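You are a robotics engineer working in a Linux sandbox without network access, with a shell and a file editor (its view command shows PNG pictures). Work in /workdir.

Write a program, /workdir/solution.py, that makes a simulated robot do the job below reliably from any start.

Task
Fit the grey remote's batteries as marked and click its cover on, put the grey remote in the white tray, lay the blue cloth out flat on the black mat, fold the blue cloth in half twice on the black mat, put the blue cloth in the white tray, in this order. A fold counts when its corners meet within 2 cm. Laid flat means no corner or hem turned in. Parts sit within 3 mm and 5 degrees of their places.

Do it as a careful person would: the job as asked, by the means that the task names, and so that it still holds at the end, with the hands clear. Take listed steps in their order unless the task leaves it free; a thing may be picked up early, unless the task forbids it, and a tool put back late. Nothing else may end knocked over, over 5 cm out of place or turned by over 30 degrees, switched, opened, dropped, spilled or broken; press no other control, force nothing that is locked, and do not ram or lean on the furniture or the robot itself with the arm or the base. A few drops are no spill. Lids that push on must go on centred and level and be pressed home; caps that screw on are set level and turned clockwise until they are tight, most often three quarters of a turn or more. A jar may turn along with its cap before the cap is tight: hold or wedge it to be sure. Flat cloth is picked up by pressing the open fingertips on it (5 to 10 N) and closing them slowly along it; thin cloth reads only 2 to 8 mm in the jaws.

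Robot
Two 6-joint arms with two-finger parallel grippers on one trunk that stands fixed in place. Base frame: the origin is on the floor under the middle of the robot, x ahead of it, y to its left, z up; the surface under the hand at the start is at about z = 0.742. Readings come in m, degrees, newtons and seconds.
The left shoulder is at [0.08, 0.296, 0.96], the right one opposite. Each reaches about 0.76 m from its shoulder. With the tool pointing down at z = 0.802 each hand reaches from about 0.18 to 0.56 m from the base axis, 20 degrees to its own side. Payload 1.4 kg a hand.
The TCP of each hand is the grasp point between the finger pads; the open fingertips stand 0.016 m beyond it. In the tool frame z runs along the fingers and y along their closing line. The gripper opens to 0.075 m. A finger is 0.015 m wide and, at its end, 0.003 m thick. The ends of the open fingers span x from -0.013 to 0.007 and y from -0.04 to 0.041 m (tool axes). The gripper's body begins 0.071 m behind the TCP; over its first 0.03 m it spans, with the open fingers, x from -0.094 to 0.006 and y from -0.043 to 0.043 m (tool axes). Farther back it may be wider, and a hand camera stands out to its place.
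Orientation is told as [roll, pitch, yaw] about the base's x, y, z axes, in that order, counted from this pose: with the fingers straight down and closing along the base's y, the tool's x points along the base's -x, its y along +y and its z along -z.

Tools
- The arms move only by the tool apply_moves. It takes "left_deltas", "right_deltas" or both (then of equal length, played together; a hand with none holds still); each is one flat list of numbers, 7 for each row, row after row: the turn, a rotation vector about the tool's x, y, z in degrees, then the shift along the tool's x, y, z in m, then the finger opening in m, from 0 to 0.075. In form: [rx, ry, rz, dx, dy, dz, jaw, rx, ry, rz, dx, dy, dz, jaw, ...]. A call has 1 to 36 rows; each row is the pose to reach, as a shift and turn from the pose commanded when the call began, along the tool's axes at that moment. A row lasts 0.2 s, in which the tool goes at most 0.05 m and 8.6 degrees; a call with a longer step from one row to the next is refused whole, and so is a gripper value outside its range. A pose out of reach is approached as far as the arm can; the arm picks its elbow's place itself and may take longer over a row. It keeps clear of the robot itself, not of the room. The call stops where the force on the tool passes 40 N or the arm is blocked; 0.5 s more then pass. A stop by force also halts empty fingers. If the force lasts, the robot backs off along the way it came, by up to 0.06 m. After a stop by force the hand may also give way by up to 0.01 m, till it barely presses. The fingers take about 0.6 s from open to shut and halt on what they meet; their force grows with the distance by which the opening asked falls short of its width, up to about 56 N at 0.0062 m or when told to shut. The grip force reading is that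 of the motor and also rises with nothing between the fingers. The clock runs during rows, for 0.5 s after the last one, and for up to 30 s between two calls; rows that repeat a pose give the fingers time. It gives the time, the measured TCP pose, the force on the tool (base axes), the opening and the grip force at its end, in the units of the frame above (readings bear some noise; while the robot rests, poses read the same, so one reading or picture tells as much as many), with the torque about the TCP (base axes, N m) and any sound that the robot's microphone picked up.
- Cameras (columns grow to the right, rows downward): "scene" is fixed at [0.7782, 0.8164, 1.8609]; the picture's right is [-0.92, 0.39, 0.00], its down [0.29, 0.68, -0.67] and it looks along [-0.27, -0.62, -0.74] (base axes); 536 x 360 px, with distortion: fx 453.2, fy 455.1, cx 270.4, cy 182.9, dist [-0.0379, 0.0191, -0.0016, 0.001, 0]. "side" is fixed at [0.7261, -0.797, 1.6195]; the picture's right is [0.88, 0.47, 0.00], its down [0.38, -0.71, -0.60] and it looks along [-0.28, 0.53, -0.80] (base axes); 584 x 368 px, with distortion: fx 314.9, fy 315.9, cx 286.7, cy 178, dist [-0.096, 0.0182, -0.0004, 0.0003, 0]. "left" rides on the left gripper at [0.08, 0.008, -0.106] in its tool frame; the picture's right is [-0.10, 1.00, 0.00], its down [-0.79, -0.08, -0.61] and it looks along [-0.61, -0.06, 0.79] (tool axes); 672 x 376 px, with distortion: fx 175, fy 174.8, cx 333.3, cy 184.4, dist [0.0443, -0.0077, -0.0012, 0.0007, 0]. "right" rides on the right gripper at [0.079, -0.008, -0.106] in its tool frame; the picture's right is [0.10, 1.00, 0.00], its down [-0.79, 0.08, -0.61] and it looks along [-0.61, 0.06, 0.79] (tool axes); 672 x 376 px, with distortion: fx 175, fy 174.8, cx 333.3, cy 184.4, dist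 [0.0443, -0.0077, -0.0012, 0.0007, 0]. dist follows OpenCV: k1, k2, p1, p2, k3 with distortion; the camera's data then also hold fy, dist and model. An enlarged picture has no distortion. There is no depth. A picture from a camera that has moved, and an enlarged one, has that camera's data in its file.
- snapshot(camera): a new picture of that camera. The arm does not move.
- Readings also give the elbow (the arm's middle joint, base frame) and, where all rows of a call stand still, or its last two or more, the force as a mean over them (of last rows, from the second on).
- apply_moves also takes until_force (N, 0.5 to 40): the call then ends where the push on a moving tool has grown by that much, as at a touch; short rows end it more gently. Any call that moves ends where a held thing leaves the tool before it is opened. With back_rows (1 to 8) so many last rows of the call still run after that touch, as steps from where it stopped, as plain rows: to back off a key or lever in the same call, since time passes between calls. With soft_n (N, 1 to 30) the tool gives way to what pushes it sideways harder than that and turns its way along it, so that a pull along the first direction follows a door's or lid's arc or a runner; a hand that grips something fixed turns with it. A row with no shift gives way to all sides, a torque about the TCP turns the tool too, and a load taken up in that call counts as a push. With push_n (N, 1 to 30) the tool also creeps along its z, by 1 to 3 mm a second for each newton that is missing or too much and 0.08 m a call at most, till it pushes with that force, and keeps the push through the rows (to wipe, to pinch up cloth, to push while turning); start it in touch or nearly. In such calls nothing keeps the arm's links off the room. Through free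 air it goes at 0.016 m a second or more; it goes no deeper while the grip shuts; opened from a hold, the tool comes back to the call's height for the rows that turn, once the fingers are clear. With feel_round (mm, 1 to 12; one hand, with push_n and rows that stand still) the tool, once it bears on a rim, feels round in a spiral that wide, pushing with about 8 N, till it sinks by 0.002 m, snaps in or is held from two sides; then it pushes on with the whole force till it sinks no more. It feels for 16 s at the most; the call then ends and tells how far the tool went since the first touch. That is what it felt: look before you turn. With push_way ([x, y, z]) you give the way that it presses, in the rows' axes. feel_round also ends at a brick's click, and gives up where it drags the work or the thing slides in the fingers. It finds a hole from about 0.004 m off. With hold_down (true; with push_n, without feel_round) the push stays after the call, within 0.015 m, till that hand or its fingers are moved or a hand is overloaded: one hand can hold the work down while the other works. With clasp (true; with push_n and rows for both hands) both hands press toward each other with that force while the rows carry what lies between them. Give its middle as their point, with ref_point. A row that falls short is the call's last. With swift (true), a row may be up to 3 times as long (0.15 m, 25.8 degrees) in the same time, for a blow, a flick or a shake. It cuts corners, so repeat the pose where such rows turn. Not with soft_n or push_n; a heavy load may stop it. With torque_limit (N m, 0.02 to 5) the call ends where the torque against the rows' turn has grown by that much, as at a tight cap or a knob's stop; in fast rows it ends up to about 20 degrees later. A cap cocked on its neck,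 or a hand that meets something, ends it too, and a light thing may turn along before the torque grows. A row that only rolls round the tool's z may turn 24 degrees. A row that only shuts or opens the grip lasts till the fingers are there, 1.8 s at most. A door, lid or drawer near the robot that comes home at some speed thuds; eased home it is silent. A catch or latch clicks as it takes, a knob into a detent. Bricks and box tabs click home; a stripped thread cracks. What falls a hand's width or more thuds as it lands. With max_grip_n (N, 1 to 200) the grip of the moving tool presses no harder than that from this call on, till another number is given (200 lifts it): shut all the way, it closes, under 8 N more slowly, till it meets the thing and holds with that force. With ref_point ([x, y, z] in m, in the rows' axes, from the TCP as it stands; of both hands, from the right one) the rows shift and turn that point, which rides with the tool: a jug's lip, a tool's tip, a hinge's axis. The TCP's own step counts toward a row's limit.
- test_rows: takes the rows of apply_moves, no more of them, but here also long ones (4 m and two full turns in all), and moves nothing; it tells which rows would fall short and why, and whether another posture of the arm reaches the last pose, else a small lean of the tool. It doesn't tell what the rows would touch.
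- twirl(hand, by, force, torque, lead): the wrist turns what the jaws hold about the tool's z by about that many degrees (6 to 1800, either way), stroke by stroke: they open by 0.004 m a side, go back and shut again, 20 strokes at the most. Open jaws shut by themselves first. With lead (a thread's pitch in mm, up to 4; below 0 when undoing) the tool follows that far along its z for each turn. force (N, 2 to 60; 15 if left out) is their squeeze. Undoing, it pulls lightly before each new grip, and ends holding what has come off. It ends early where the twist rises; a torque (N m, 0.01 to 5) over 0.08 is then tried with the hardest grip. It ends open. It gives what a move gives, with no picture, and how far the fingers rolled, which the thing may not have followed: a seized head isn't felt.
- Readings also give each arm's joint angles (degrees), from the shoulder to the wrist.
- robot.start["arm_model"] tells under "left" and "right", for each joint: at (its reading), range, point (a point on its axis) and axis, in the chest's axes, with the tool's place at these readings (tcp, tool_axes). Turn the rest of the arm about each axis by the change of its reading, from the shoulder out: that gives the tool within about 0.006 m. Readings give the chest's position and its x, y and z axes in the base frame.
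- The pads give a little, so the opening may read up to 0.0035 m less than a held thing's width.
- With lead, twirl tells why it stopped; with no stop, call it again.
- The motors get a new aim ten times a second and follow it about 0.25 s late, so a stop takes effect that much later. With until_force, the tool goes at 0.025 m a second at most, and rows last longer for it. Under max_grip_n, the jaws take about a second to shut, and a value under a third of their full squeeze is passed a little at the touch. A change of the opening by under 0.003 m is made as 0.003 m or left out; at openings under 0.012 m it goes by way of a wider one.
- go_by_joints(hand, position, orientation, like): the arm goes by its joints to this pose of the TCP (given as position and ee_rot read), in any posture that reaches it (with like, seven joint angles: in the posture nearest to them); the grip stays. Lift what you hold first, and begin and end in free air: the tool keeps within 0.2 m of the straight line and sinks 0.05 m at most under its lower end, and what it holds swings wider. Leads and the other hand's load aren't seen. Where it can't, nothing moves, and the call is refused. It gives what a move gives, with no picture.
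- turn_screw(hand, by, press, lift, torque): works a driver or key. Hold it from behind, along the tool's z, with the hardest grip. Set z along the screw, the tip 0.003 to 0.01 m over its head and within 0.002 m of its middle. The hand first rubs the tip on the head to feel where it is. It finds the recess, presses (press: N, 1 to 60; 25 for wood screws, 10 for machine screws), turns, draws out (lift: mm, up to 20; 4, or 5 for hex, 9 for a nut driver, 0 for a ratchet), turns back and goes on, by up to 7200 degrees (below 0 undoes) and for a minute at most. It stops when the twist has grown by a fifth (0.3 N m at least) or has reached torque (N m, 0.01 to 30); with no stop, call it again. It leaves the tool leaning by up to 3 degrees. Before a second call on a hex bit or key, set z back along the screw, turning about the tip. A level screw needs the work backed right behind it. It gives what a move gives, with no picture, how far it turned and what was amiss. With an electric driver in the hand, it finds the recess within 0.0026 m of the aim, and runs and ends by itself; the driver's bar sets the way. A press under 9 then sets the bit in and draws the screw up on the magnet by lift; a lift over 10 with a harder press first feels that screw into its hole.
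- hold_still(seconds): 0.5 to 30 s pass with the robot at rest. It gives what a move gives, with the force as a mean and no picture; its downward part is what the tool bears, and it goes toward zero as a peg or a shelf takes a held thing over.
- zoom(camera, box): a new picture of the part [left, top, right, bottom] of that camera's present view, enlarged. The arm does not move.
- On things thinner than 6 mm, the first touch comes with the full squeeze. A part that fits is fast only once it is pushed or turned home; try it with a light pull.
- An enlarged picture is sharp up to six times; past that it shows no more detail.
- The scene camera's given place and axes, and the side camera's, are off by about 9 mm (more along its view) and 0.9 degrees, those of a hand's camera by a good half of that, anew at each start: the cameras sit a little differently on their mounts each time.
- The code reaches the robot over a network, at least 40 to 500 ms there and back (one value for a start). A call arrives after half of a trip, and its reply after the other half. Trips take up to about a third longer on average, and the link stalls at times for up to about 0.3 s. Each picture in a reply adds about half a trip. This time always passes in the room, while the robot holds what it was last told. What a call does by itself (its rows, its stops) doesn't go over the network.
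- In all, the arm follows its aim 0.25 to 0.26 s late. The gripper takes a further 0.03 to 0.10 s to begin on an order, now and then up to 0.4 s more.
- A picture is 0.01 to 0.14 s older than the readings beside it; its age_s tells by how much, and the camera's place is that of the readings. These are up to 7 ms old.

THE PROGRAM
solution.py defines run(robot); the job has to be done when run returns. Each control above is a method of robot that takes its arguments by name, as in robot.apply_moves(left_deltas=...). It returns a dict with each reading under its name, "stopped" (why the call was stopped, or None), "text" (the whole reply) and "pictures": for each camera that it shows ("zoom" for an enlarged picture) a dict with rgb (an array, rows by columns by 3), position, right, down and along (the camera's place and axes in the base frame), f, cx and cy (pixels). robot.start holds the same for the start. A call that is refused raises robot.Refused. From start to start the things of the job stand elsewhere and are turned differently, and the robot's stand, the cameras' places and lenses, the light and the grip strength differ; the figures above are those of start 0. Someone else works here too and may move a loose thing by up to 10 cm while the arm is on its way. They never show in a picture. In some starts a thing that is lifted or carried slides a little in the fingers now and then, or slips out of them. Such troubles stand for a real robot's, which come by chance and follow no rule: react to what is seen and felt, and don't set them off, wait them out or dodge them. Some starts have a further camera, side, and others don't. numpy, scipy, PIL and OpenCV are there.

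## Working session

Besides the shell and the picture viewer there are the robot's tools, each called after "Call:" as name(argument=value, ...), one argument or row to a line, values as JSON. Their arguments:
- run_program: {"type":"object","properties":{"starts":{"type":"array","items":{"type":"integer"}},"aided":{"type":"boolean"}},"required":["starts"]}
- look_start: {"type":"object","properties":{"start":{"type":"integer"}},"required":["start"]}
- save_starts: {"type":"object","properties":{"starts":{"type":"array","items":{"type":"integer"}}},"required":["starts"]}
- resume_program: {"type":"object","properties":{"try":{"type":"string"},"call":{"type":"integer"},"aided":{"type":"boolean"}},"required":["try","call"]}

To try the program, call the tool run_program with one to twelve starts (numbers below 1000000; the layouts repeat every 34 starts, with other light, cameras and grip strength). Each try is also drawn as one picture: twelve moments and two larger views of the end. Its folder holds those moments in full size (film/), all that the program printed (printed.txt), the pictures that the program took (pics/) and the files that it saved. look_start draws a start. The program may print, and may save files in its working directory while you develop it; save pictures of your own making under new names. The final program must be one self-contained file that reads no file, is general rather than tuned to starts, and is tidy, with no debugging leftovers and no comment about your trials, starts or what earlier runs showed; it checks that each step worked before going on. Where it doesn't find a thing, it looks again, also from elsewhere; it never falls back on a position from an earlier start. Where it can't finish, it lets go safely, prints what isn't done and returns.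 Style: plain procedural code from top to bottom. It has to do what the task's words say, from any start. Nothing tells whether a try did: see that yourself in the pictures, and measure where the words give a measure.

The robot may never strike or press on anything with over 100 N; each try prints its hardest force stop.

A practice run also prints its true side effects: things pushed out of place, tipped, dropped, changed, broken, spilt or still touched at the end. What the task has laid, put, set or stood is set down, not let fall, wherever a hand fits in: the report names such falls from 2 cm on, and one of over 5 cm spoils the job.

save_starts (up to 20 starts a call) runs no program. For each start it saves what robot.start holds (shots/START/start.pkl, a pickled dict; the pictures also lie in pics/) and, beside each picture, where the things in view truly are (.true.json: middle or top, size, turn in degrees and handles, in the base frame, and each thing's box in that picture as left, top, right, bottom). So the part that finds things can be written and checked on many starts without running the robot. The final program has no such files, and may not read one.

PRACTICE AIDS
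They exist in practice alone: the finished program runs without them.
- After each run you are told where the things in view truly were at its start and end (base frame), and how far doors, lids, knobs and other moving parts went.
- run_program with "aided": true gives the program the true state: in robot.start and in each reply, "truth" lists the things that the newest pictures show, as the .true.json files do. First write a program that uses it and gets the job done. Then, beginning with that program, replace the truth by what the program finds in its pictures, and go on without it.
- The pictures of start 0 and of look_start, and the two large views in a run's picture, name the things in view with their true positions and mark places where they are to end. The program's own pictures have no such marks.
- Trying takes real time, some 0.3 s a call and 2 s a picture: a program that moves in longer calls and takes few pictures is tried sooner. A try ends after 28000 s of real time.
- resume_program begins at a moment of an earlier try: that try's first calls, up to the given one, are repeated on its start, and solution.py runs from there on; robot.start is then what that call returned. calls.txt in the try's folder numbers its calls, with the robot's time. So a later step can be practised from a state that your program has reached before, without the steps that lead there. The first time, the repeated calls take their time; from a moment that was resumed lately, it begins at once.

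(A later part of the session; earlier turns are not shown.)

Call:
run_program(
  starts=[35,39,45,46,50,51,52,53,54,55,56,57],
  aided=true,
)

```text
start 35: the program ran to its end; ended at 569 s after 338 calls; force stops 0; side effects: none; picture: runs/106_start35/film.png
truly, at the start (base frame, m): grey remote middle [0.362, 0.299, 0.751], turned -94.0 degrees; red battery middle [0.269, 0.489, 0.747], turned 28.0 degrees; red battery middle [0.223, 0.281, 0.747], turned -67.0 degrees; battery cover middle [0.288, 0.243, 0.746], turned -81.0 degrees; white tray top [0.485, -0.418, 0.744], turned -67.0 degrees; blue cloth middle [0.549, 0.351, 0.757], its own corners [[0.447, 0.368, 0.741], [0.49, 0.269, 0.741], [0.627, 0.377, 0.741], [0.498, 0.445, 0.747]], 30% lying open; black mat top [0.436, -0.03, 0.742], turned -90.0 degrees; battery rest middle [0.269, 0.35, 0.745], turned -90.0 degrees
truly, at the end (base frame, m): grey remote middle [0.36, 0.026, 0.753], turned 47.0 degrees; red battery middle [0.337, -0.011, 0.754], turned 47.0 degrees; red battery middle [0.288, 0.126, 0.749], turned -12.0 degrees; battery cover middle [0.288, 0.243, 0.746], turned -81.0 degrees; white tray top [0.485, -0.418, 0.744], turned -67.0 degrees; blue cloth middle [0.549, 0.351, 0.757], its own corners [[0.447, 0.368, 0.741], [0.49, 0.269, 0.741], [0.627, 0.377, 0.741], [0.498, 0.445, 0.747]], 30% lying open; black mat top [0.436, -0.03, 0.742], turned -90.0 degrees; battery rest middle [0.269, 0.35, 0.745], turned -90.0 degrees; white tray middle [0.485, -0.418, 0.752], turned -67.0 degrees; round lens middle [0.286, -0.705, 0.758], turned -90.0 degrees; round lens middle [0.336, -0.705, 0.758], turned -90.0 degrees; round lens middle [0.286, -0.745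, 0.758], turned -90.0 degrees; round lens middle [0.336, -0.745, 0.758], turned -90.0 degrees; round lens middle [0.286, -0.785, 0.758], turned -90.0 degrees; round lens middle [0.336, -0.785, 0.758], turned -90.0 degrees
the battery slipped out of the fingers; looking whether it has fallen into its place
the battery is not home; trying again
the battery did not come up in the fingers; trying again
the battery did not come up in the fingers; trying again
the battery did not come up in the fingers; trying again
the battery did not come up in the fingers; trying again
the battery did not come up in the fingers; trying again
the battery did not come up in the fingers; trying again
the battery did not come up in the fingers; trying again
the battery did not come up in the fingers; trying again
too many mishaps; not done: fit the batteries, click the cover on, put the remote in the tray, spread, fold and stow the cloth

start 39: the program ran to its end; ended at 371 s after 285 calls; force stops 0; side effects: none; picture: runs/106_start39/film.png
truly, at the start (base frame, m): grey remote middle [0.374, 0.261, 0.752], turned -105.0 degrees; red battery middle [0.229, 0.31, 0.747], turned -67.0 degrees; red battery middle [0.373, 0.436, 0.747], turned -39.0 degrees; battery cover middle [0.246, 0.233, 0.746], turned -108.0 degrees; white tray top [0.503, -0.414, 0.744], turned -71.0 degrees; blue cloth middle [0.554, 0.313, 0.762], its own corners [[0.455, 0.348, 0.741], [0.481, 0.244, 0.741], [0.615, 0.288, 0.742], [0.55, 0.426, 0.741]], 24% lying open; black mat top [0.436, -0.03, 0.742], turned -90.0 degrees; battery rest middle [0.269, 0.35, 0.745], turned -90.0 degrees
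truly, at the end (base frame, m): grey remote middle [0.357, 0.036, 0.753], turned 47.0 degrees; red battery middle [0.335, -0.001, 0.754], turned 47.0 degrees; red battery middle [0.322, 0.012, 0.754], turned 47.0 degrees; battery cover middle [0.246, 0.233, 0.746], turned -108.0 degrees; white tray top [0.503, -0.414, 0.744], turned -71.0 degrees; blue cloth middle [0.554, 0.313, 0.762], its own corners [[0.455, 0.348, 0.741], [0.481, 0.244, 0.741], [0.615, 0.288, 0.742], [0.55, 0.426, 0.741]], 24% lying open; black mat top [0.436, -0.03, 0.742], turned -90.0 degrees; battery rest middle [0.269, 0.35, 0.745], turned -90.0 degrees; white tray middle [0.503, -0.414, 0.752], turned -71.0 degrees; round lens middle [0.286, -0.705, 0.758], turned -90.0 degrees; round lens middle [0.336, -0.705, 0.758], turned -90.0 degrees; round lens middle [0.286, -0.745, 0.758], turned -90.0 degrees; round lens middle [0.336, -0.745, 0.758], turned -90.0 degrees
the remote slipped out of the fingers; trying again
a finger landed on something beside the cover; trying again
the left hand was stopped on its way; trying again
a finger landed on something beside the cover; trying again
a finger landed on something beside the cover; trying again
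a finger landed on something beside the cover; trying again
the left hand was stopped on its way; trying again
the left hand was stopped on its way; trying again
a finger landed on something beside the cover; trying again
too many mishaps; not done: click the cover on, put the remote in the tray, spread, fold and stow the cloth

start 45: the program ran to its end; ended at 1316 s after 848 calls; force stops 0; side effects: none; picture: runs/106_start45/film.png
truly, at the start (base frame, m): grey remote middle [0.436, 0.161, 0.751], turned -170.0 degrees; red battery middle [0.43, 0.247, 0.747], turned 88.0 degrees; red battery middle [0.386, 0.301, 0.747], turned -176.0 degrees; battery cover middle [0.507, 0.281, 0.746], turned -65.0 degrees; white tray top [0.485, -0.506, 0.744], turned -95.0 degrees; blue cloth middle [0.638, 0.22, 0.761], its own corners [[0.545, 0.268, 0.741], [0.565, 0.168, 0.744], [0.69, 0.179, 0.741], [0.609, 0.29, 0.746]], 23% lying open; black mat top [0.536, -0.13, 0.742], turned -90.0 degrees; battery rest middle [0.369, 0.25, 0.745], turned -90.0 degrees
truly, at the end (base frame, m): grey remote middle [0.377, -0.497, 0.755], turned 84.0 degrees; battery cover middle [0.373, -0.539, 0.761], turned 84.0 degrees; white tray top [0.485, -0.506, 0.744], turned -95.0 degrees; blue cloth middle [0.501, -0.501, 0.751], its own corners [[0.431, -0.561, 0.766], [0.419, -0.565, 0.759], [0.414, -0.559, 0.757], [0.425, -0.566, 0.747]], 24% lying open; black mat top [0.536, -0.13, 0.742], turned -90.0 degrees; white tray middle [0.485, -0.506, 0.752], turned -95.0 degrees; battery rest middle [0.369, 0.25, 0.745], turned -90.0 degrees; round lens middle [0.436, -0.805, 0.758], turned -90.0 degrees; round lens middle [0.386, -0.805, 0.758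], turned -90.0 degrees; round lens middle [0.436, -0.845, 0.758], turned -90.0 degrees; round lens middle [0.386, -0.845, 0.758], turned -90.0 degrees
the remote did not come up in the fingers; trying again
the cover is not home; trying again
the remote did not come up in the fingers; trying again
the cloth has moved; trying again
the right hand was stopped on the cloth; trying again
a layer stayed behind; trying again
done

start 46: the program ran to its end; ended at 859 s after 560 calls; force stops 0; side effects: none; picture: runs/106_start46/film.png
truly, at the start (base frame, m): grey remote middle [0.362, 0.276, 0.751], turned -86.0 degrees; red battery middle [0.295, 0.444, 0.747], turned 165.0 degrees; red battery middle [0.194, 0.224, 0.747], turned 14.0 degrees; battery cover middle [0.235, 0.164, 0.746], turned 91.0 degrees; white tray top [0.383, -0.463, 0.744], turned -81.0 degrees; blue cloth middle [0.57, 0.272, 0.76], its own corners [[0.472, 0.312, 0.741], [0.492, 0.195, 0.741], [0.627, 0.244, 0.741], [0.556, 0.346, 0.741]], 25% lying open; black mat top [0.386, -0.08, 0.742], turned -90.0 degrees; battery rest middle [0.219, 0.3, 0.745], turned -90.0 degrees
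truly, at the end (base frame, m): grey remote middle [0.35, 0.025, 0.753], turned 46.0 degrees; red battery middle [0.327, -0.011, 0.754], turned 46.0 degrees; battery cover middle [0.321, -0.005, 0.759], turned -135.0 degrees; white tray top [0.383, -0.463, 0.744], turned -81.0 degrees; blue cloth middle [0.57, 0.272, 0.76], its own corners [[0.472, 0.312, 0.741], [0.492, 0.195, 0.741], [0.627, 0.244, 0.741], [0.556, 0.346, 0.741]], 25% lying open; black mat top [0.386, -0.08, 0.742], turned -90.0 degrees; battery rest middle [0.219, 0.3, 0.745], turned -90.0 degrees
the remote slipped out of the fingers; trying again
the cover slipped out of the fingers; looking whether it has fallen into its place
the cover is not home; trying again
the tray has moved; trying again
the tray has moved; trying again
the tray has moved; trying again
the tray has moved; trying again
the tray has moved; trying again
the tray has moved; trying again
the tray has moved; trying again
the tray has moved; trying again
too many mishaps; not done: put the remote in the tray, spread, fold and stow the cloth

start 50: the program ran to its end; ended at 1670 s after 1186 calls; force stops 0; side effects: none; picture: runs/106_start50/film.png
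truly, at the start (base frame, m): grey remote middle [0.352, 0.213, 0.751], turned -87.0 degrees; red battery middle [0.444, 0.129, 0.747], turned 81.0 degrees; red battery middle [0.252, 0.266, 0.755], turned 12.0 degrees; battery cover middle [0.256, 0.104, 0.747], turned 28.0 degrees; white tray top [0.38, -0.498, 0.744], turned -91.0 degrees; blue cloth middle [0.57, 0.183, 0.76], its own corners [[0.508, 0.228, 0.741], [0.483, 0.139, 0.741], [0.634, 0.11, 0.741], [0.586, 0.288, 0.741]], 26% lying open; black mat top [0.436, -0.13, 0.742], turned -90.0 degrees; battery rest middle [0.263, 0.24, 0.745], turned -94.0 degrees
truly, at the end (base frame, m): grey remote middle [0.274, -0.495, 0.755], turned -90.0 degrees; battery cover middle [0.274, -0.453, 0.761], turned 90.0 degrees; white tray top [0.38, -0.498, 0.744], turned -91.0 degrees; blue cloth middle [0.405, -0.503, 0.75], its own corners [[0.363, -0.581, 0.757], [0.338, -0.581, 0.745], [0.342, -0.575, 0.767], [0.342, -0.578, 0.758]], 25% lying open; black mat top [0.436, -0.13, 0.742], turned -90.0 degrees; white tray middle [0.38, -0.498, 0.752], turned -91.0 degrees; battery rest middle [0.263, 0.241, 0.745], turned -95.0 degrees; round lens middle [0.336, -0.805, 0.758], turned -90.0 degrees; round lens middle [0.286, -0.805, 0.758], turned -90.0 degrees; round lens middle [0.336, -0.845, 0.758], turned -90.0 degrees; round lens middle [0.286, -0.845, 0.758], turned -90.0 degrees
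the cloth has moved; drawing the cloth out with one hand
done

start 51: the program ran to its end; ended at 1900 s after 1354 calls; force stops 0; side effects: none; picture: runs/106_start51/film.png
truly, at the start (base frame, m): grey remote middle [0.461, 0.391, 0.751], turned -89.0 degrees; red battery middle [0.375, 0.401, 0.747], turned 148.0 degrees; red battery middle [0.386, 0.278, 0.747], turned 66.0 degrees; battery cover middle [0.416, 0.171, 0.746], turned 93.0 degrees; white tray top [0.492, -0.452, 0.744], turned -99.0 degrees; blue cloth middle [0.629, 0.25, 0.759], its own corners [[0.525, 0.295, 0.741], [0.55, 0.19, 0.741], [0.676, 0.208, 0.741], [0.619, 0.334, 0.749]], 27% lying open; black mat top [0.486, -0.08, 0.742], turned -90.0 degrees; battery rest middle [0.319, 0.3, 0.745], turned -90.0 degrees
truly, at the end (base frame, m): grey remote middle [0.387, -0.435, 0.755], turned 82.0 degrees; battery cover middle [0.381, -0.476, 0.761], turned 81.0 degrees; white tray top [0.492, -0.454, 0.744], turned -99.0 degrees; blue cloth middle [0.476, -0.071, 0.744], its own corners [[0.325, -0.219, 0.755], [0.634, -0.224, 0.743], [0.633, 0.085, 0.743], [0.322, 0.077, 0.743]], 99% lying open; black mat top [0.486, -0.08, 0.742], turned -90.0 degrees; battery rest middle [0.319, 0.3, 0.745], turned -90.0 degrees; white tray middle [0.492, -0.454, 0.752], turned -99.0 degrees
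the corners do not lie together; trying again
the corners do not lie together; trying again
the corners do not lie together; trying again
the right hand was stopped on its way; trying again
too many mishaps; not done: spread, fold and stow the cloth

start 52: the program ran to its end; ended at 814 s after 492 calls; force stops 0; side effects: none; picture: runs/106_start52/film.png
truly, at the start (base frame, m): grey remote middle [0.308, 0.123, 0.751], turned -86.0 degrees; red battery middle [0.226, 0.297, 0.747], turned -169.0 degrees; red battery middle [0.195, 0.137, 0.747], turned 93.0 degrees; battery cover middle [0.214, 0.052, 0.747], turned 23.0 degrees; white tray top [0.354, -0.569, 0.744], turned -89.0 degrees; blue cloth middle [0.554, 0.18, 0.759], its own corners [[0.432, 0.194, 0.748], [0.468, 0.107, 0.741], [0.625, 0.167, 0.744], [0.522, 0.231, 0.749]], 24% lying open; black mat top [0.386, -0.18, 0.742], turned -90.0 degrees; battery rest middle [0.203, 0.22, 0.745], turned -79.0 degrees; white tray middle [0.354, -0.569, 0.752], turned -89.0 degrees
truly, at the end (base frame, m): grey remote middle [0.327, -0.066, 0.753], turned 40.0 degrees; red battery middle [0.301, -0.1, 0.754], turned 41.0 degrees; red battery middle [0.289, -0.086, 0.754], turned 40.0 degrees; battery cover middle [0.295, -0.093, 0.759], turned -140.0 degrees; white tray top [0.354, -0.569, 0.744], turned -89.0 degrees; blue cloth middle [0.554, 0.18, 0.759], its own corners [[0.432, 0.194, 0.748], [0.468, 0.107, 0.741], [0.625, 0.167, 0.744], [0.522, 0.231, 0.749]], 24% lying open; black mat top [0.386, -0.18, 0.742], turned -90.0 degrees; battery rest middle [0.203, 0.22, 0.745], turned -79.0 degrees
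the tray has moved; trying again
the tray has moved; trying again
the tray has moved; trying again
the tray has moved; trying again
the tray has moved; trying again
the tray has moved; trying again
the tray has moved; trying again
the tray has moved; trying again
too many mishaps; not done: put the remote in the tray, spread, fold and stow the cloth

start 53: the program ran to its end; ended at 2103 s after 1183 calls; force stops 0; side effects: none; picture: runs/106_start53/film.png
truly, at the start (base frame, m): grey remote middle [0.405, 0.134, 0.752], turned -96.0 degrees; red battery middle [0.325, 0.144, 0.747], turned 133.0 degrees; red battery middle [0.328, 0.21, 0.752], turned -162.0 degrees; battery cover middle [0.252, 0.104, 0.747], turned -78.0 degrees; white tray top [0.43, -0.47, 0.744], turned -90.0 degrees; blue cloth middle [0.554, 0.213, 0.762], its own corners [[0.455, 0.248, 0.741], [0.481, 0.144, 0.741], [0.615, 0.188, 0.742], [0.55, 0.326, 0.741]], 24% lying open; black mat top [0.436, -0.13, 0.742], turned -90.0 degrees; battery rest middle [0.273, 0.228, 0.745], turned -80.0 degrees
truly, at the end (base frame, m): grey remote middle [0.322, -0.467, 0.755], turned -90.0 degrees; battery cover middle [0.322, -0.425, 0.761], turned 90.0 degrees; white tray top [0.43, -0.47, 0.744], turned -90.0 degrees; blue cloth middle [0.372, -0.076, 0.753], its own corners [[0.397, -0.035, 0.743], [0.333, -0.275, 0.746], [0.533, -0.112, 0.745], [0.415, 0.078, 0.743]], 50% lying open; black mat top [0.436, -0.13, 0.742], turned -90.0 degrees; battery rest middle [0.273, 0.229, 0.745], turned -80.0 degrees; white tray middle [0.43, -0.47, 0.752], turned -90.0 degrees
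the cloth is not where it was; trying again
the cloth has moved; trying again
too many mishaps; not done: spread, fold and stow the cloth

start 54: the program ran to its end; ended at 1796 s after 1180 calls; force stops 0; side effects: none; picture: runs/106_start54/film.png
truly, at the start (base frame, m): grey remote middle [0.461, 0.243, 0.751], turned 89.0 degrees; red battery middle [0.346, 0.245, 0.754], turned 99.0 degrees; red battery middle [0.294, 0.325, 0.747], turned 33.0 degrees; battery cover middle [0.328, 0.156, 0.747], turned 58.0 degrees; white tray top [0.465, -0.462, 0.744], turned -75.0 degrees; blue cloth middle [0.657, 0.243, 0.766], its own corners [[0.554, 0.263, 0.749], [0.603, 0.159, 0.741], [0.717, 0.22, 0.743], [0.663, 0.336, 0.741]], 20% lying open; black mat top [0.486, -0.08, 0.742], turned -90.0 degrees; battery rest middle [0.376, 0.286, 0.745], turned -89.0 degrees
truly, at the end (base frame, m): grey remote middle [0.36, -0.488, 0.755], turned 105.0 degrees; battery cover middle [0.371, -0.528, 0.761], turned -75.0 degrees; white tray top [0.465, -0.462, 0.744], turned -75.0 degrees; blue cloth middle [0.499, -0.463, 0.757], its own corners [[0.464, -0.553, 0.753], [0.45, -0.546, 0.745], [0.476, -0.537, 0.753], [0.46, -0.556, 0.75]], 23% lying open; black mat top [0.486, -0.08, 0.742], turned -90.0 degrees; white tray middle [0.465, -0.462, 0.752], turned -75.0 degrees; battery rest middle [0.376, 0.286, 0.745], turned -89.0 degrees; round lens middle [0.386, -0.755, 0.758], turned -90.0 degrees; round lens middle [0.336, -0.755, 0.758], turned -90.0 degrees; round lens middle [0.386, -0.795, 0.758], turned -90.0 degrees; round lens middle [0.336, -0.795, 0.758], turned -90.0 degrees; round lens middle [0.386, -0.835, 0.758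], turned -90.0 degrees; round lens middle [0.336, -0.835, 0.758], turned -90.0 degrees
the cloth is not where it was; drawing the cloth out with one hand
done

start 55: the program ran to its end; ended at 2064 s after 1318 calls; force stops 0; side effects: none; picture: runs/106_start55/film.png
truly, at the start (base frame, m): grey remote middle [0.346, 0.176, 0.753], turned 89.0 degrees; red battery middle [0.431, 0.272, 0.747], turned -117.0 degrees; red battery middle [0.279, 0.232, 0.747], turned -48.0 degrees; battery cover middle [0.239, 0.147, 0.747], turned -43.0 degrees; white tray top [0.4, -0.469, 0.744], turned -88.0 degrees; blue cloth middle [0.609, 0.31, 0.762], its own corners [[0.515, 0.378, 0.741], [0.512, 0.259, 0.741], [0.653, 0.27, 0.741], [0.6, 0.383, 0.741]], 25% lying open; black mat top [0.436, -0.08, 0.742], turned -90.0 degrees; battery rest middle [0.269, 0.3, 0.745], turned -90.0 degrees; white tray middle [0.4, -0.469, 0.752], turned -88.0 degrees
truly, at the end (base frame, m): grey remote middle [0.294, -0.471, 0.755], turned -89.0 degrees; battery cover middle [0.293, -0.429, 0.761], turned 90.0 degrees; white tray top [0.4, -0.469, 0.744], turned -88.0 degrees; blue cloth middle [0.459, -0.053, 0.744], its own corners [[0.31, -0.204, 0.743], [0.316, 0.092, 0.743], [0.613, 0.092, 0.743], [0.603, -0.205, 0.743]], 94% lying open; black mat top [0.436, -0.08, 0.742], turned -90.0 degrees; white tray middle [0.4, -0.469, 0.752], turned -88.0 degrees; battery rest middle [0.269, 0.3, 0.745], turned -90.0 degrees
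the cover could not be made out closely; trying again
the cloth has moved; trying again
the cloth is not where it was; drawing the cloth out with one hand
the cloth could not be pinched; trying again
the cloth could not be pinched; trying again
the right hand was stopped on its way; trying again
too many mishaps; not done: spread, fold and stow the cloth

start 56: the program ran to its end; ended at 997 s after 672 calls; force stops 0; side effects: none; picture: runs/106_start56/film.png
truly, at the start (base frame, m): grey remote middle [0.497, 0.28, 0.751], turned -86.0 degrees; red battery middle [0.534, 0.415, 0.747], turned 0.0 degrees; red battery middle [0.373, 0.279, 0.755], turned -83.0 degrees; battery cover middle [0.367, 0.191, 0.746], turned -168.0 degrees; white tray top [0.51, -0.47, 0.744], turned -105.0 degrees; blue cloth middle [0.651, 0.352, 0.758], its own corners [[0.517, 0.35, 0.741], [0.598, 0.25, 0.741], [0.726, 0.361, 0.741], [0.595, 0.432, 0.749]], 30% lying open; black mat top [0.536, -0.08, 0.742], turned -90.0 degrees; battery rest middle [0.353, 0.277, 0.745], turned -83.0 degrees
truly, at the end (base frame, m): grey remote middle [0.403, -0.442, 0.755], turned 76.0 degrees; battery cover middle [0.393, -0.483, 0.761], turned 75.0 degrees; white tray top [0.51, -0.47, 0.744], turned -105.0 degrees; blue cloth middle [0.536, -0.486, 0.75], its own corners [[0.461, -0.546, 0.768], [0.46, -0.551, 0.758], [0.463, -0.528, 0.761], [0.45, -0.554, 0.745]], 25% lying open; black mat top [0.536, -0.08, 0.742], turned -90.0 degrees; white tray middle [0.51, -0.47, 0.752], turned -105.0 degrees; battery rest middle [0.352, 0.277, 0.745], turned -83.0 degrees; round lens middle [0.436, -0.755, 0.758], turned -90.0 degrees; round lens middle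 [0.386, -0.755, 0.758], turned -90.0 degrees; round lens middle [0.436, -0.795, 0.758], turned -90.0 degrees; round lens middle [0.386, -0.795, 0.758], turned -90.0 degrees; round lens middle [0.436, -0.835, 0.758], turned -90.0 degrees; round lens middle [0.386, -0.835, 0.758], turned -90.0 degrees; small white reflector middle [0.576, -0.845, 0.749], turned -90.0 degrees
done

start 57: the program ran to its end; ended at 1378 s after 964 calls; force stops 0; side effects: none; picture: runs/106_start57/film.png
truly, at the start (base frame, m): grey remote middle [0.426, 0.32, 0.751], turned -100.0 degrees; red battery middle [0.44, 0.507, 0.747], turned 65.0 degrees; red battery middle [0.305, 0.473, 0.747], turned -157.0 degrees; battery cover middle [0.319, 0.29, 0.746], turned -60.0 degrees; white tray top [0.442, -0.325, 0.744], turned -89.0 degrees; blue cloth middle [0.641, 0.418, 0.76], its own corners [[0.548, 0.471, 0.741], [0.565, 0.357, 0.741], [0.704, 0.384, 0.741], [0.624, 0.5, 0.751]], 27% lying open; black mat top [0.486, 0.02, 0.742], turned -90.0 degrees; battery rest middle [0.319, 0.4, 0.745], turned -90.0 degrees; white tray middle [0.442, -0.325, 0.752], turned -89.0 degrees
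truly, at the end (base frame, m): grey remote middle [0.337, -0.329, 0.755], turned 91.0 degrees; battery cover middle [0.338, -0.371, 0.761], turned -89.0 degrees; white tray top [0.444, -0.328, 0.744], turned -89.0 degrees; blue cloth middle [0.473, -0.339, 0.752], its own corners [[0.414, -0.415, 0.757], [0.413, -0.415, 0.755], [0.413, -0.42, 0.75], [0.425, -0.419, 0.753]], 24% lying open; black mat top [0.486, 0.02, 0.742], turned -90.0 degrees; white tray middle [0.444, -0.328, 0.752], turned -89.0 degrees; battery rest middle [0.319, 0.4, 0.745], turned -90.0 degrees; round lens middle [0.386, -0.655, 0.758], turned -90.0 degrees; round lens middle [0.336, -0.655, 0.758], turned -90.0 degrees; round lens middle [0.386, -0.695, 0.758], turned -90.0 degrees; round lens middle [0.336, -0.695, 0.758], turned -90.0 degrees
the right hand was stopped on its way; trying again
done
```

```bash
cd /workdir; for R in runs/106_*; do echo "== $R $(tail -1 $R/log.txt | cut -c1-14)"; sort $R/printed.txt | uniq -c | cut -c1-130; done
```

```text
== runs/106_start35 
      8 the battery did not come up in the fingers; trying again
      1 the battery is not home; trying again
      1 the battery slipped out of the fingers; looking whether it has fallen into its place
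      1 too many mishaps; not done: fit the batteries, click the cover on, put the remote in the tray, spread, fold and stow the c
== runs/106_start39 
      5 a finger landed on something beside the cover; trying again
      3 the left hand was stopped on its way; trying again
      1 the remote slipped out of the fingers; trying again
      1 too many mishaps; not done: click the cover on, put the remote in the tray, spread, fold and stow the cloth
== runs/106_start45 [ 1314|1754] S
      1 a layer stayed behind; trying again
      1 done
      1 the cloth has moved; trying again
      1 the cover is not home; trying again
      2 the remote did not come up in the fingers; trying again
      1 the right hand was stopped on the cloth; trying again
== runs/106_start46 
      1 the cover is not home; trying again
      1 the cover slipped out of the fingers; looking whether it has fallen into its place
      1 the remote slipped out of the fingers; trying again
      8 the tray has moved; trying again
      1 too many mishaps; not done: put the remote in the tray, spread, fold and stow the cloth
== runs/106_start50 [ 1670|2640] S
      1 done
      1 the cloth has moved; drawing the cloth out with one hand
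== runs/106_start51 
      3 the corners do not lie together; trying again
      1 the right hand was stopped on its way; trying again
      1 too many mishaps; not done: spread, fold and stow the cloth
== runs/106_start52 
      8 the tray has moved; trying again
      1 too many mishaps; not done: put the remote in the tray, spread, fold and stow the cloth
== runs/106_start53 
      1 the cloth has moved; trying again
      1 the cloth is not where it was; trying again
      1 too many mishaps; not done: spread, fold and stow the cloth
== runs/106_start54 [ 1795|2890] S
      1 done
      1 the cloth is not where it was; drawing the cloth out with one hand
== runs/106_start55 
      2 the cloth could not be pinched; trying again
      1 the cloth has moved; trying again
      1 the cloth is not where it was; drawing the cloth out with one hand
      1 the cover could not be made out closely; trying again
      1 the right hand was stopped on its way; trying again
      1 too many mishaps; not done: spread, fold and stow the cloth
== runs/106_start56 [  996|1565] S
      1 done
== runs/106_start57 [ 1377|2085] S
      1 done
      1 the right hand was stopped on its way; trying again
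```

```bash
cd /workdir; cat > dev/l1.sh <<'E'
#!/bin/bash
# l1.sh run_start [regex] : one log
cd /workdir; grep -E "${2:-.}" runs/$1/log.txt | grep -v -E '^ *(File|try: f)|~~|\^\^' | sed -E 's/^\[ *([0-9]+)\|[ 0-9]+\]/\1/; s/np.float(32|64)//g; s/ +/ /g; s/\.0\b//g; s/, /,/g' | cut -c1-${W:-170}
E
chmod +x dev/l1.sh; dev/l1.sh 106_start35 | sed -n '18,62p'; echo ======; W=330 dev/l1.sh 106_start39 | tail -42 | head -30; echo =====; dev/l1.sh 106_start46 'tray' | head -12;  dev/l1.sh 106_start52 'tray' | head -12
```

```text
159 MISHAP the battery slipped out of the fingers
166 fit remote [0.59,0.72]
166 fitted battery [-0. 0. 0.] [0. 0. 0.] 0 False
166 TRUE [('red',[-276,-383,5],161,0),('red',[-17,-118,7],121,36),('bat',[-109,-201,4],52,0)]
166 MISHAP the battery is not home
178 search battery [0.264 0.482 0.747] 30 0.66
187 fit battery [0.98,0.65,0.98,0.65,0.98,0.64,0.98,0.62]
187 separate [-279. -383. 6.]
190 fit battery [0.97,0.66,0.98,0.99,0.98,0.99,0.99,0.67]
194 again [-0.7 0.4 -0.6] 0.97
196 at grasp left p [0.2675 0.4856 0.762 ] err [ 0.4 -0.3 -0.1] [ 0.1 0. -0.1] F [0.4,-0.5,1.7] gap 0.0256 0.1 q [-41. 31. 119. 31. 88. -13.]
210 over remote [0.4 0.2 1.3] 0.53 held [-0.2 1. 11.8] 0.92
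215 dipped [-3.9 1.3 10.1] [1,0,2.1]
217 slid [ 1.5 -0.6 10. ] [-3.3,3.7,0.2]
219 level [ 1.3 -0.2 3.8] [-0.8,-0.2,2.2]
221 down [1.4 0.1 3. ] [0.3,0.7,5.1]
221 >> 116 heard: snap
224 pressed 8 [ 1.1 -0.5 -1.3] [0.3,0.6,1.1]
228 fit remote [0.58,0.69]
228 fitted battery [ 0.8 -0.1 -1.6] [1.2 0.7 6. ] 0.85 True
228 TRUE [('red',[43,8,14],-180,11),('red',[-18,-118,7],121,36),('bat',[-110,-201,4],52,0)]
228 red 0.89 0
240 thumb left p [ 0.3298 -0.0215 0.7769] err [ 0.6 -0.9 0.7] [-0.1 -0. 0.2] F [0.2,0.7,2.1] gap 0.0053 0.1 q [42. 44. 91. 46. 87. 87.]
242 pressing left p [ 0.3299 -0.0188 0.7703] err [ 0.1 2.7 -6.5] [ 0.7 -0.2 0. ] F [-0.9,0.6,19.9] gap 0.0055 0.1 q [42. 44. 91. 46. 88. 87.]
246 fit remote [0.56,0.73]
246 fitted battery [-0. -0.2 -1.6] [0. 0.4 1.9] 0.81 True
246 TRUE [('red',[43,8,12],-180,2),('red',[-18,-118,7],121,36),('bat',[-110,-201,4],52,0)]
246 red 1 0
256 search battery [0.286 0.116 0.747] -20 0.49
256 separate [ -22. -117. 3.]
263 fit battery [0.69,0.76]
266 again [-0.5 0.7 -0.2] 0.58
269 at grasp left p [0.2838 0.1127 0.7658] err [0.5 0.9 0.5] [ 0.2 -0.3 -0.1] F [-0.7,0.1,1.3] gap 0.0256 0 q [ 33. 38. 108. 44. 85. 18.]
271 >> 150 left tool
273 MISHAP the battery did not come up in the fingers
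285 search battery [ 0.442 -0.57 0.747] 100 0.21
285 search battery [ 0.442 -0.57 0.747] 100 0.21
295 search battery [0.28 0.116 0.747] -10 0.61
303 fit battery [0.75,0.73,0.75,0.73,0.75,0.73,0.74,0.77]
303 separate [ -17. -119. 10.]
307 fit battery [0.83,0.85,0.81,0.86,0.8,0.85,0.8,0.85]
314 again [ 0.1 -0.4 -2.1] 0.76
317 at grasp left p [0.2817 0.1144 0.7672] err [-0.4 0.5 -1.1] [0.1 0.4 0. ] F [-1.1,1.7,2] gap 0.027 0 q [ 33. 34. 113. 39. 86. 20.]
319 MISHAP the battery did not come up in the fingers
329 search battery [ 0.45 -0.574 0.747] 100 0.21
======
302 separate [ -67. -217. -1.]
305 fit cover [0.98,0.98,0.98]
306 >> 209 left hand out of reach,approached as far as the arm can: row 1 (row 1: the arm would meet the robot's body; short by 0.006 m and 0 degrees)
307 >> 210 left hand out of reach,approached as far as the arm can: row 1 (row 1: the arm would meet the robot's body; short by 0.018 m and 1 degrees)
308 again [-0.2 -0.2 -0.2] 0.96
308 >> 212 left hand out of reach,approached as far as the arm can: row 1 (row 1: the arm would meet the robot's body; short by 0.008 m and 1 degrees)
309 MISHAP a finger landed on something beside the cover
315 search cover [0.246 0.218 0.74 ] 70 0.88
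315 separate [ -67. -217. -1.]
318 fit cover [0.96,0.96,0.96]
319 >> 225 left hand out of reach,approached as far as the arm can: row 2 (row 2: the arm would meet the robot's body; short by 0.005 m and 0 degrees)
320 >> 226 left hand out of reach,approached as far as the arm can: row 1 (row 1: the arm would meet the robot's body; short by 0.008 m and 1 degrees)
321 again [ 0.1 0.1 -0.7] 0.98
321 >> 228 left hand out of reach,approached as far as the arm can: row 1 (row 1: the arm would meet the robot's body; short by 0.007 m and 1 degrees)
322 MISHAP a finger landed on something beside the cover
328 search cover [0.246 0.218 0.74 ] 75 0.88
328 separate [ -67. -217. -1.]
331 fit cover [0.98,0.98,0.98]
333 again [ 1.1 -0. -0.6] 0.98
333 >> 243 left hand out of reach,approached as far as the arm can: row 3 (row 3: the arm would meet the robot's body; short by 0.005 m and 0 degrees)
335 MISHAP a finger landed on something beside the cover
340 search cover [0.246 0.218 0.74 ] 75 0.88
340 separate [ -67. -217. -1.]
344 fit cover [0.98,0.98,0.98]
344 >> 255 left hand out of reach,approached as far as the arm can: row 1 (row 1: the arm would meet the robot's body; short by 0.007 m and 1 degrees)
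345 MISHAP the left hand was stopped on its way
351 search cover [0.246 0.218 0.74 ] 70 0.89
351 separate [ -67. -217. -1.]
354 fit cover [0.98,0.98,0.98]
354 >> 267 left hand out of reach,approached as far as the arm can: row 1 (row 1: the arm would meet the robot's body; short by 0.012 m and 1 degrees)
=====
380 search tray [ 0.38 -0.466 0.74 ] 8 0.71
388 tray [ 0.3819 -0.4715 0.742 ] 9.164804158968266 0.7263843648208469
410 tray [ 0.3833 -0.4917 0.7406] 8.734513552096779 0.3560371517027864
410 MISHAP the tray has moved
431 search tray [ 0.38 -0.466 0.74 ] 8 0.7
438 tray [ 0.382 -0.4718 0.7418] 9.164911255556179 0.7152317880794702
470 tray [ 0.3837 -0.4917 0.7407] 8.697090608597668 0.38580246913580246
470 MISHAP the tray has moved
492 search tray [ 0.38 -0.466 0.74 ] 8 0.7
499 tray [ 0.382 -0.4717 0.742 ] 9.208697689975496 0.7218543046357616
531 tray [ 0.3835 -0.4913 0.7408] 8.614370314910955 0.3723076923076923
531 MISHAP the tray has moved
316 search tray [ 0.372 -0.564 0.74 ] 0 0.67
324 tray [ 0.372 -0.5675 0.7413] 1.0384931525248415 0.5804195804195804
347 tray [ 0.3752 -0.5916 0.7409] 179.85768047545812 0.3797909407665505
347 MISHAP the tray has moved
370 search tray [ 0.372 -0.566 0.74 ] 0 0.67
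377 tray [ 0.3722 -0.5672 0.7414] 1.0230605994490058 0.5759717314487632
412 tray [ 0.3754 -0.592 0.7407] -179.91802706738244 0.40714285714285714
412 MISHAP the tray has moved
434 search tray [ 0.372 -0.566 0.74 ] 0 0.67
442 tray [ 0.3723 -0.5669 0.7411] 1.0354254981957638 0.5859649122807018
476 tray [ 0.3752 -0.5923 0.7406] 179.97993360010074 0.4105263157894737
476 MISHAP the tray has moved
```

```bash
cd /workdir; dev/l1.sh 106_start35 | sed -n '4,19p'; ls runs/106_start35/f*.png | tr '\n' ' ' | sed 's/runs.106_start35.//g'; echo; dev/l1.sh 106_start35 'slipped|not come|TRUE|fit|again|over' | grep -v -E 'TRUE|fitted' | head -20; ls runs/106_start46/f*.png runs/106_start52/f*.png | wc -l; cat src/40_parts.py
```

```text
85 search remote [0.358 0.292 0.74 ] 85 1.33
95 fit remote [0.68,0.71]
99 again [ 0.6 0.4 -0.7] 0.67
102 at grasp left p [0.3576 0.2874 0.7638] err [-0.1 -0.5 0.1] [-0.1 -0. 0. ] F [0.5,-0.3,2.5] gap 0.0699 0.1 q [ -7. 28. 124. 30. 89. 78.]
116 slid [ 2.5 0.9 -8.4]
119 put down left p [0.3594 0.0221 0.773 ] err [-2.4 -0.8 2.8] [-0. 1.1 0. ] F [-0.5,0.5,4.7] gap 0.0472 41.2 q [ 49. 45. 91. 47. 93. -85.]
129 fit remote [0.5,0.72]
129 marks {1: (-0.43971404),-1: (-0.4059786)}
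138 search battery [0.222 0.274 0.747] -70 0.66
138 separate [ -94. -271. 4.]
144 fit battery [0.95,0.81]
149 again [-0.9 0.2 -0.6] 0.89
151 at grasp left p [0.2192 0.2756 0.7622] err [-1.1 0.3 1.7] [-0. 0.3 -0. ] F [1,0.3,2.3] gap 0.0263 0.1 q [ 16. 9. 153. 19. 87. -52.]
155 >> 78 left tool
159 MISHAP the battery slipped out of the fingers
166 fit remote [0.59,0.72]
f01.png f02.png f03.png f04.png f05.png f06.png f07.png f08.png f09.png f10.png f11.png f12.png f13.png f14.png f15.png f16.png f17.png f18.png f19.png f20.png f21.png f22.png f23.png f24.png f25.png f26.png f27.png f28.png f29.png f30.png f31.png f32.png f33.png f34.png f35.png f36.png f37.png f38.png f39.png film.png 
95 fit remote [0.68,0.71]
99 again [ 0.6 0.4 -0.7] 0.67
129 fit remote [0.5,0.72]
144 fit battery [0.95,0.81]
149 again [-0.9 0.2 -0.6] 0.89
159 MISHAP the battery slipped out of the fingers
166 fit remote [0.59,0.72]
187 fit battery [0.98,0.65,0.98,0.65,0.98,0.64,0.98,0.62]
190 fit battery [0.97,0.66,0.98,0.99,0.98,0.99,0.99,0.67]
194 again [-0.7 0.4 -0.6] 0.97
210 over remote [0.4 0.2 1.3] 0.53 held [-0.2 1. 11.8] 0.92
228 fit remote [0.58,0.69]
246 fit remote [0.56,0.73]
263 fit battery [0.69,0.76]
266 again [-0.5 0.7 -0.2] 0.58
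273 MISHAP the battery did not come up in the fingers
303 fit battery [0.75,0.73,0.75,0.73,0.75,0.73,0.74,0.77]
307 fit battery [0.83,0.85,0.81,0.86,0.8,0.85,0.8,0.85]
314 again [ 0.1 -0.4 -2.1] 0.76
319 MISHAP the battery did not come up in the fingers
125
# ---------------------------------------------------------------- fitting the rigid things to pictures

def shades_of(view):
    if not hasattr(view, "shades"):
        view.shades = shades(view)
    return view.shades


def block(xs, ys, zs, rounding=0, any_ground=False):
    """A box or a level rectangle, given in mm, that is paler than the ground around it unless any ground will do."""
    corners = box_corners(xs, ys, zs)
    if rounding:
        outward = np.sign(corners - corners.mean(0))[:, None]
        bulge = unit(box_corners(*[(0, 0.4, 1)] * 3)[1:])
        corners = (corners[:, None] + rounding * outward * (bulge - 1)).reshape(-1, 3)
    corners = corners / 1000

    def outline_from(eye):
        flat = (corners[:, :2] - eye[:2]) / (eye[2] - corners[:, 2:])
        return corners[cv2.convexHull(flat.astype(np.float32), returnPoints=False)[:, 0]]

    return SimpleNamespace(shade="pale", outline=outline_from, any_ground=any_ground)


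def red_sleeve(eye):
    """The outline of a battery's red part, as seen from a point given in the battery's own axes."""
    half = np.arccos(min(RADIUS / np.hypot(*eye[1:]), 1))
    front = np.arctan2(eye[2], eye[1]) + np.linspace(-half, half, 15)
    back = front[-1] + np.linspace(0, 2 * np.pi - 2 * half, 15) if eye[0] < SLEEVE[0] else front[::-1]
    return np.array([(x, RADIUS * np.cos(a), RADIUS * np.sin(a)) for x, arc in zip(SLEEVE, (back, front)) for a in arc])


def cap_shows(view, pose):
    """How plainly the sides of a battery's silver cap stand out where they should be, from 0 to 1."""
    eye = carry(inv(pose), place(view.pose))
    side = unit(np.cross(X, eye))
    seen, steps = shades_of(view), []
    for out in (side, -side):
        inner, outer = (project(view, carry(pose, np.outer(np.linspace(0.013, 0.022, 10), X) + out * (RADIUS + k))) for k in (-0.0018, 0.0012))
        steps.append(np.linalg.norm([weight * (sample(image, inner) - sample(image, outer))
                                     for image, weight in ((np.log(seen.light), 2), (seen.green, 18), (seen.blue, 12))], axis=0))
    return np.minimum(np.nan_to_num(steps, nan=0.3), 1).mean()


def silhouette(view, pose, piece, spacing=5):
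    """Points of a piece along its outline in a picture, their pixels and the inward normals."""
    corners = piece.outline(carry(inv(pose), place(view.pose)))
    corners = np.vstack([corners, corners[:1]])
    pixels = project(view, carry(pose, corners))
    if not np.isfinite(pixels).all():
        return np.zeros((0, 3)), np.zeros((0, 2)), np.zeros((0, 2))
    sides = np.diff(pixels, axis=0)
    length = np.r_[0, np.cumsum(np.linalg.norm(sides, axis=1))]
    stations = np.arange(spacing / 2, length[-1], spacing)
    points = np.column_stack([np.interp(stations, length, corners[:, k]) for k in range(3)])
    inward = np.sign(cv2.contourArea(pixels.astype(np.float32), True)) * np.array([-1, 1])
    return points, project(view, carry(pose, points)), unit(sides)[np.searchsorted(length, stations) - 1][:, ::-1] * inward


def piece_edges(view, pose, pieces, reach):
    """The edges found in a picture within `reach` metres of the pieces' outlines, and how many were looked for."""
    scale = view.lens.matrix[0, 0] / carry(inv(view.pose), place(pose))[2]
    rows, sought = [], 0
    for piece in pieces:
        points, middle, normal = silhouette(view, pose, piece)
        image = getattr(shades_of(view), piece.shade)
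        found, strength = find_edges(image, middle, normal, np.clip(np.round(reach * scale), 2, 40), piece.any_ground)
        rows.append(np.column_stack([points, found, normal, np.minimum(strength / 0.1, 1) / scale * 1000])[strength > 0.025])
        sought += np.isfinite(sample(image, middle)).sum()
    rows = np.vstack(rows)
    return (rows[:, :3], rows[:, 3:5], rows[:, 5:7]), rows[:, 7], sought


def line_up(views, pieces, pose, reach, yaws=(0,)):
    """The pose, shifted by up to `reach` over the table and turned by one of the yaws, at which most edges show."""
    steps = np.arange(-reach, reach + 1e-6, reach / 7)
    offsets, best = box_corners(steps, steps, [0]), (-np.inf, pose)
    for yaw in yaws:
        trial, score = pose @ turn(2, yaw), -np.linalg.norm(offsets, axis=1) / reach
        for view in views:
            across = 0.12 * reach * view.lens.matrix[0, 0] / carry(inv(view.pose), place(pose))[2]
            for piece in pieces:
                points, _, normal = silhouette(view, trial, piece, 8)
                pixels, image = project(view, carry(trial, points + offsets[:, None])), getattr(shades_of(view), piece.shade)
                step = sample(image, pixels + across * normal) - sample(image, pixels - across * normal)
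                score = score + np.nansum(np.clip((np.abs(step) if piece.any_ground else step) / 0.08, -0.3, 1), axis=1)
        if score.max() > best[0]:
            best = (score.max(), trial @ shift(offsets[score.argmax()]))
    return best[1]


def fit_pose(views, pieces, pose, spread, reaches=(0.003, 0.0015, 0.001, 0.0006)):
    """Refine a thing's pose on its edges. spread: how far it may be off, in mm and degrees along its own axes.

    Returns the pose and the share of the edges in view that agree with it."""
    step, spread = np.zeros(6), np.asarray(spread, float)

    def misses(step, reach):
        trial = pose @ nudge(step * spread)
        off = np.concatenate([edge_misses(view, trial, *edges) * weight for view, (edges, weight, _) in zip(views, sightings)])
        soft = 250 * reach
        return np.r_[np.sign(off) * np.sqrt(np.log1p((off / soft) ** 2)), step]

    for reach in reaches:
        sightings = [piece_edges(view, pose @ nudge(step * spread), pieces, reach) for view in views]
        fit = least_squares(misses, step, args=(reach,), max_nfev=15)
        step = fit.x
    return pose @ nudge(step * spread), (np.abs(fit.fun[:-6]) < 0.9).sum() / max(sum(s[2] for s in sightings), 30)


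# The remote and the cover have their origin under their middle, a battery in its middle with x toward plus.
BAY = 0.043  # the middle of the bay, along the remote
SLOT = 0.009  # each slot's distance from the remote's middle line
RADIUS, SLEEVE = 0.00715, (-0.025, 0.0105)  # a battery's radius, and where its red part begins and ends
SEAT = 0.0127  # the height of a fitted battery's axis
LID = shift(BAY, 0, 0.0106)  # the fitted cover's place
LABEL = block((-58.7, -8.7), (-11, 11), [22])
ENDS = ((-83.6, 12.2), (74.3, 86))  # the rounded body before and behind the bay
REMOTE = [LABEL, *(block(xs, (-24, 24), (0, 22), 5.3, any_ground=True) for xs in ENDS)]
OPEN_REMOTE = [LABEL, *(block(xs, (-24, 24), (0, 22), 5.3) for xs in ENDS),
               block((12.5, 16.8), (-16.5, 16.5), [17.3]), block((69.2, 73.5), (-16.5, 16.5), [17.3]),
               block((17, 69), (-1.35, 1.35), [12]), block((12, 74), (17, 23.5), [10.7]), block((12, 74), (-17, -23.5), [10.7])]
COVER = [block((-30.1, 30.1), (-23.6, 23.6), [11.4])]
BATTERY = [SimpleNamespace(shade="red", outline=red_sleeve, any_ground=False)]
TRAY = [block((-155, 155), (-105, 105), (0, 25))]


# ---------------------------------------------------------------- finding the things on the table

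CELL = 0.002
TABLE = np.stack([*np.meshgrid(np.arange(0.12, 0.8, CELL), np.arange(-0.74, 0.7, CELL))], -1)


def overhead(views, z):
    """Maps of the table as from above, at the height z: where it looks grey, red, white or bare. 0 where unknown."""
    grid = np.dstack([TABLE, np.full(TABLE.shape[:2], z)])
    layers = []
    for view in views:
        seen, pixels = shades_of(view), project(view, grid)
        light, green, blue, red = (sample(getattr(seen, name), pixels) for name in ("light", "green", "blue", "red"))
        if (green > 0.05).sum() < 500:
            continue
        light /= np.median(light[green > 0.05])
        grey = np.minimum((0.045 - np.abs(green)) / 0.015, np.minimum((0.075 + blue) / 0.02, (light - 0.72) / 0.12))
        bare = np.maximum(np.minimum((0.85 - light) / 0.1, (0.2 - red) / 0.05), (green - 0.045) / 0.015)
        kinds = np.clip([grey, (red - 0.16) / 0.08, np.log(light) / 0.4 - 0.8, bare], -1, 1)
        weight = (np.nan_to_num(blue, nan=1) < 0.075) * (2 if view.name in HANDS else 1)
        layers.append((np.nan_to_num(kinds) * weight, weight))
    return (sum(kinds for kinds, _ in layers) / (sum(weight for _, weight in layers) + 0.2)).astype(np.float32)


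def stencil(boxes, yaw):
    """A kernel that adds up the means over boxes, each given as (x0, x1, half width, weight) in metres."""
    reach = max(np.hypot(max(-x0, x1), half) for x0, x1, half, _ in boxes) // CELL + 1
    steps = np.arange(-reach, reach + 1) * CELL
    x, y = np.moveaxis(np.stack(np.meshgrid(steps, steps), -1) @ turn(2, yaw)[:2, :2], 2, 0)
    masks = [np.clip(np.minimum(np.minimum(x - x0, x1 - x), half - np.abs(y)) / CELL + 0.5, 0, 1) for x0, x1, half, _ in boxes]
    return sum(mask / mask.sum() * box[3] for mask, box in zip(masks, boxes)).astype(np.float32)


def best_match(parts, yaws, allowed, z):
    """The pose and score of the best fit of (map, boxes) pairs among the allowed cells."""
    rows, columns = np.nonzero(allowed)
    window = np.s_[max(rows.min() - 110, 0):rows.max() + 110, max(columns.min() - 110, 0):columns.max() + 110]
    best = (None, -np.inf)
    for yaw in yaws:
        scores = sum(cv2.filter2D(image[window], -1, stencil(boxes, yaw), borderType=cv2.BORDER_CONSTANT) for image, boxes in parts)
        _, score, _, (i, j) = cv2.minMaxLoc(scores, allowed[window].astype(np.uint8))
        if score > best[1]:
            best = (shift(*TABLE[window][j, i], z) @ turn(2, yaw), score)
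    return best


def within(pose, half_x, half_y):
    """The table's cells inside a rectangle about a pose."""
    return (np.abs((TABLE - pose[:2, 3]) @ turn(2, yaw_of(pose))[:2, :2]) < [half_x, half_y]).all(2)


def disc(diameter):
    return cv2.getStructuringElement(cv2.MORPH_ELLIPSE, (round(diameter / CELL) | 1,) * 2)


def spot_remote(views, allowed):
    """On the table the remote shows by its grey body, in the tray only by its label as a small white patch."""
    grey, red, white, _ = overhead(views, TABLE_Z + 0.02)
    label, body = (-0.0587, -0.0087, 0.011), (-0.075, 0.075, 0.021)
    small, large = (cv2.morphologyEx(cv2.blur(white, (3, 3)), cv2.MORPH_OPEN, disc(size)) for size in (0.014, 0.032))
    on_table = [(np.maximum(grey, red), [(-0.085, 0.085, 0.024, 1.6), (-0.093, 0.093, 0.033, -1.4)]), (white, [(*label, 0.6), (*body, -0.6)])]
    in_tray = [(small - large, [(*label, 1.0)]), (white, [(*body, -0.3), (*label, 0.1)]), (grey, [(*body, 0.4)])]
    tray = cv2.dilate(cv2.morphologyEx(grey, cv2.MORPH_OPEN, disc(0.08)), disc(0.03)) > 0
    matches = [best_match(parts, range(0, 360, 5), cells, TABLE_Z)
               for parts, cells in ((on_table, allowed & ~tray), (in_tray, allowed & tray)) if cells.any()]
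    return max(matches, key=lambda match: match[1])


def spot_cover(views, allowed, remote):
    body = within(remote, 0.088, 0.027) & ~within(remote @ LID, 0.031, 0.03)
    grey = np.where(body, -1, overhead(views, TABLE_Z + 0.011)[0]).astype(np.float32)
    return best_match([(grey, [(-0.0305, 0.0305, 0.024, 1.4), (-0.039, 0.039, 0.032, -1.2)])], range(0, 180, 5), allowed, TABLE_Z)


def spot_battery(views, allowed, fitted):
    grey, red, _, _ = overhead(views, TABLE_Z + 0.009)
    for pose in fitted:
        red[within(pose, 0.033, 0.013)] = -1
    parts = [(red, [(-0.025, 0.0105, 0.007, 0.85), (-0.031, 0.017, 0.012, -0.7)]), (grey, [(0.011, 0.024, 0.006, 0.04)])]
    return best_match(parts, range(0, 360, 10), allowed, TABLE_Z + 0.007)


def spot_tray(views, allowed):
    grey = overhead(views, TABLE_Z + 0.012)[0]
    return best_match([(grey, [(-0.155, 0.155, 0.105, 2.0), (-0.175, 0.175, 0.125, -1.8)])], range(0, 180, 4), allowed, TABLE_Z)


def printed_marks():
    """The drawing on a slot's floor, at 5 pixels a mm about the slot's middle, with its plus end on the right."""
    ink = np.zeros((61, 241), np.float32)
    for x0, x1, y0, y1 in ((-21.8, 18.7, -4.7, -4.7), (-21.8, 18.7, 4.7, 4.7), (-21.8, -21.8, -4.7, 4.7), (18.7, 18.7, -4.7, 4.7),
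                           (19, 21.4, -1.4, 1.4), (10.2, 15, 1, 1.6), (12.3, 12.9, -0.6, 3.2), (-18.7, -13, -0.2, 0.4)):
        ink[round(28.5 + 5 * y0):round(32.5 + 5 * y1), round(118.5 + 5 * x0):round(122.5 + 5 * x1)] = 1
    return cv2.GaussianBlur(ink, (0, 0), 1.5)


def read_marks(view, remote, slot):
    """How much better the slot's drawing fits with plus toward the remote's +x than the other way round."""
    x, y = np.meshgrid(np.arange(-128, 129) / 5000, np.arange(-38, 39) / 5000)
    floor = carry(remote, np.dstack([BAY + x, slot * SLOT + y, np.full(x.shape, 0.0055)]))
    light = np.log(np.nan_to_num(sample(shades_of(view).light, project(view, floor)), nan=1))
    light = np.uint8(np.clip(128 + 80 * (light - np.median(light)), 0, 255))
    ink = np.minimum(np.abs(light - cv2.medianBlur(light, 31).astype(np.float32)), 20)
    inner = np.s_[14:-14, :]
    scores = [cv2.matchTemplate(ink[inner], np.ascontiguousarray(marks[inner]), cv2.TM_CCOEFF_NORMED).max()
              for marks in (printed_marks(), printed_marks()[::-1, ::-1])]
    return scores[0] - scores[1]
```

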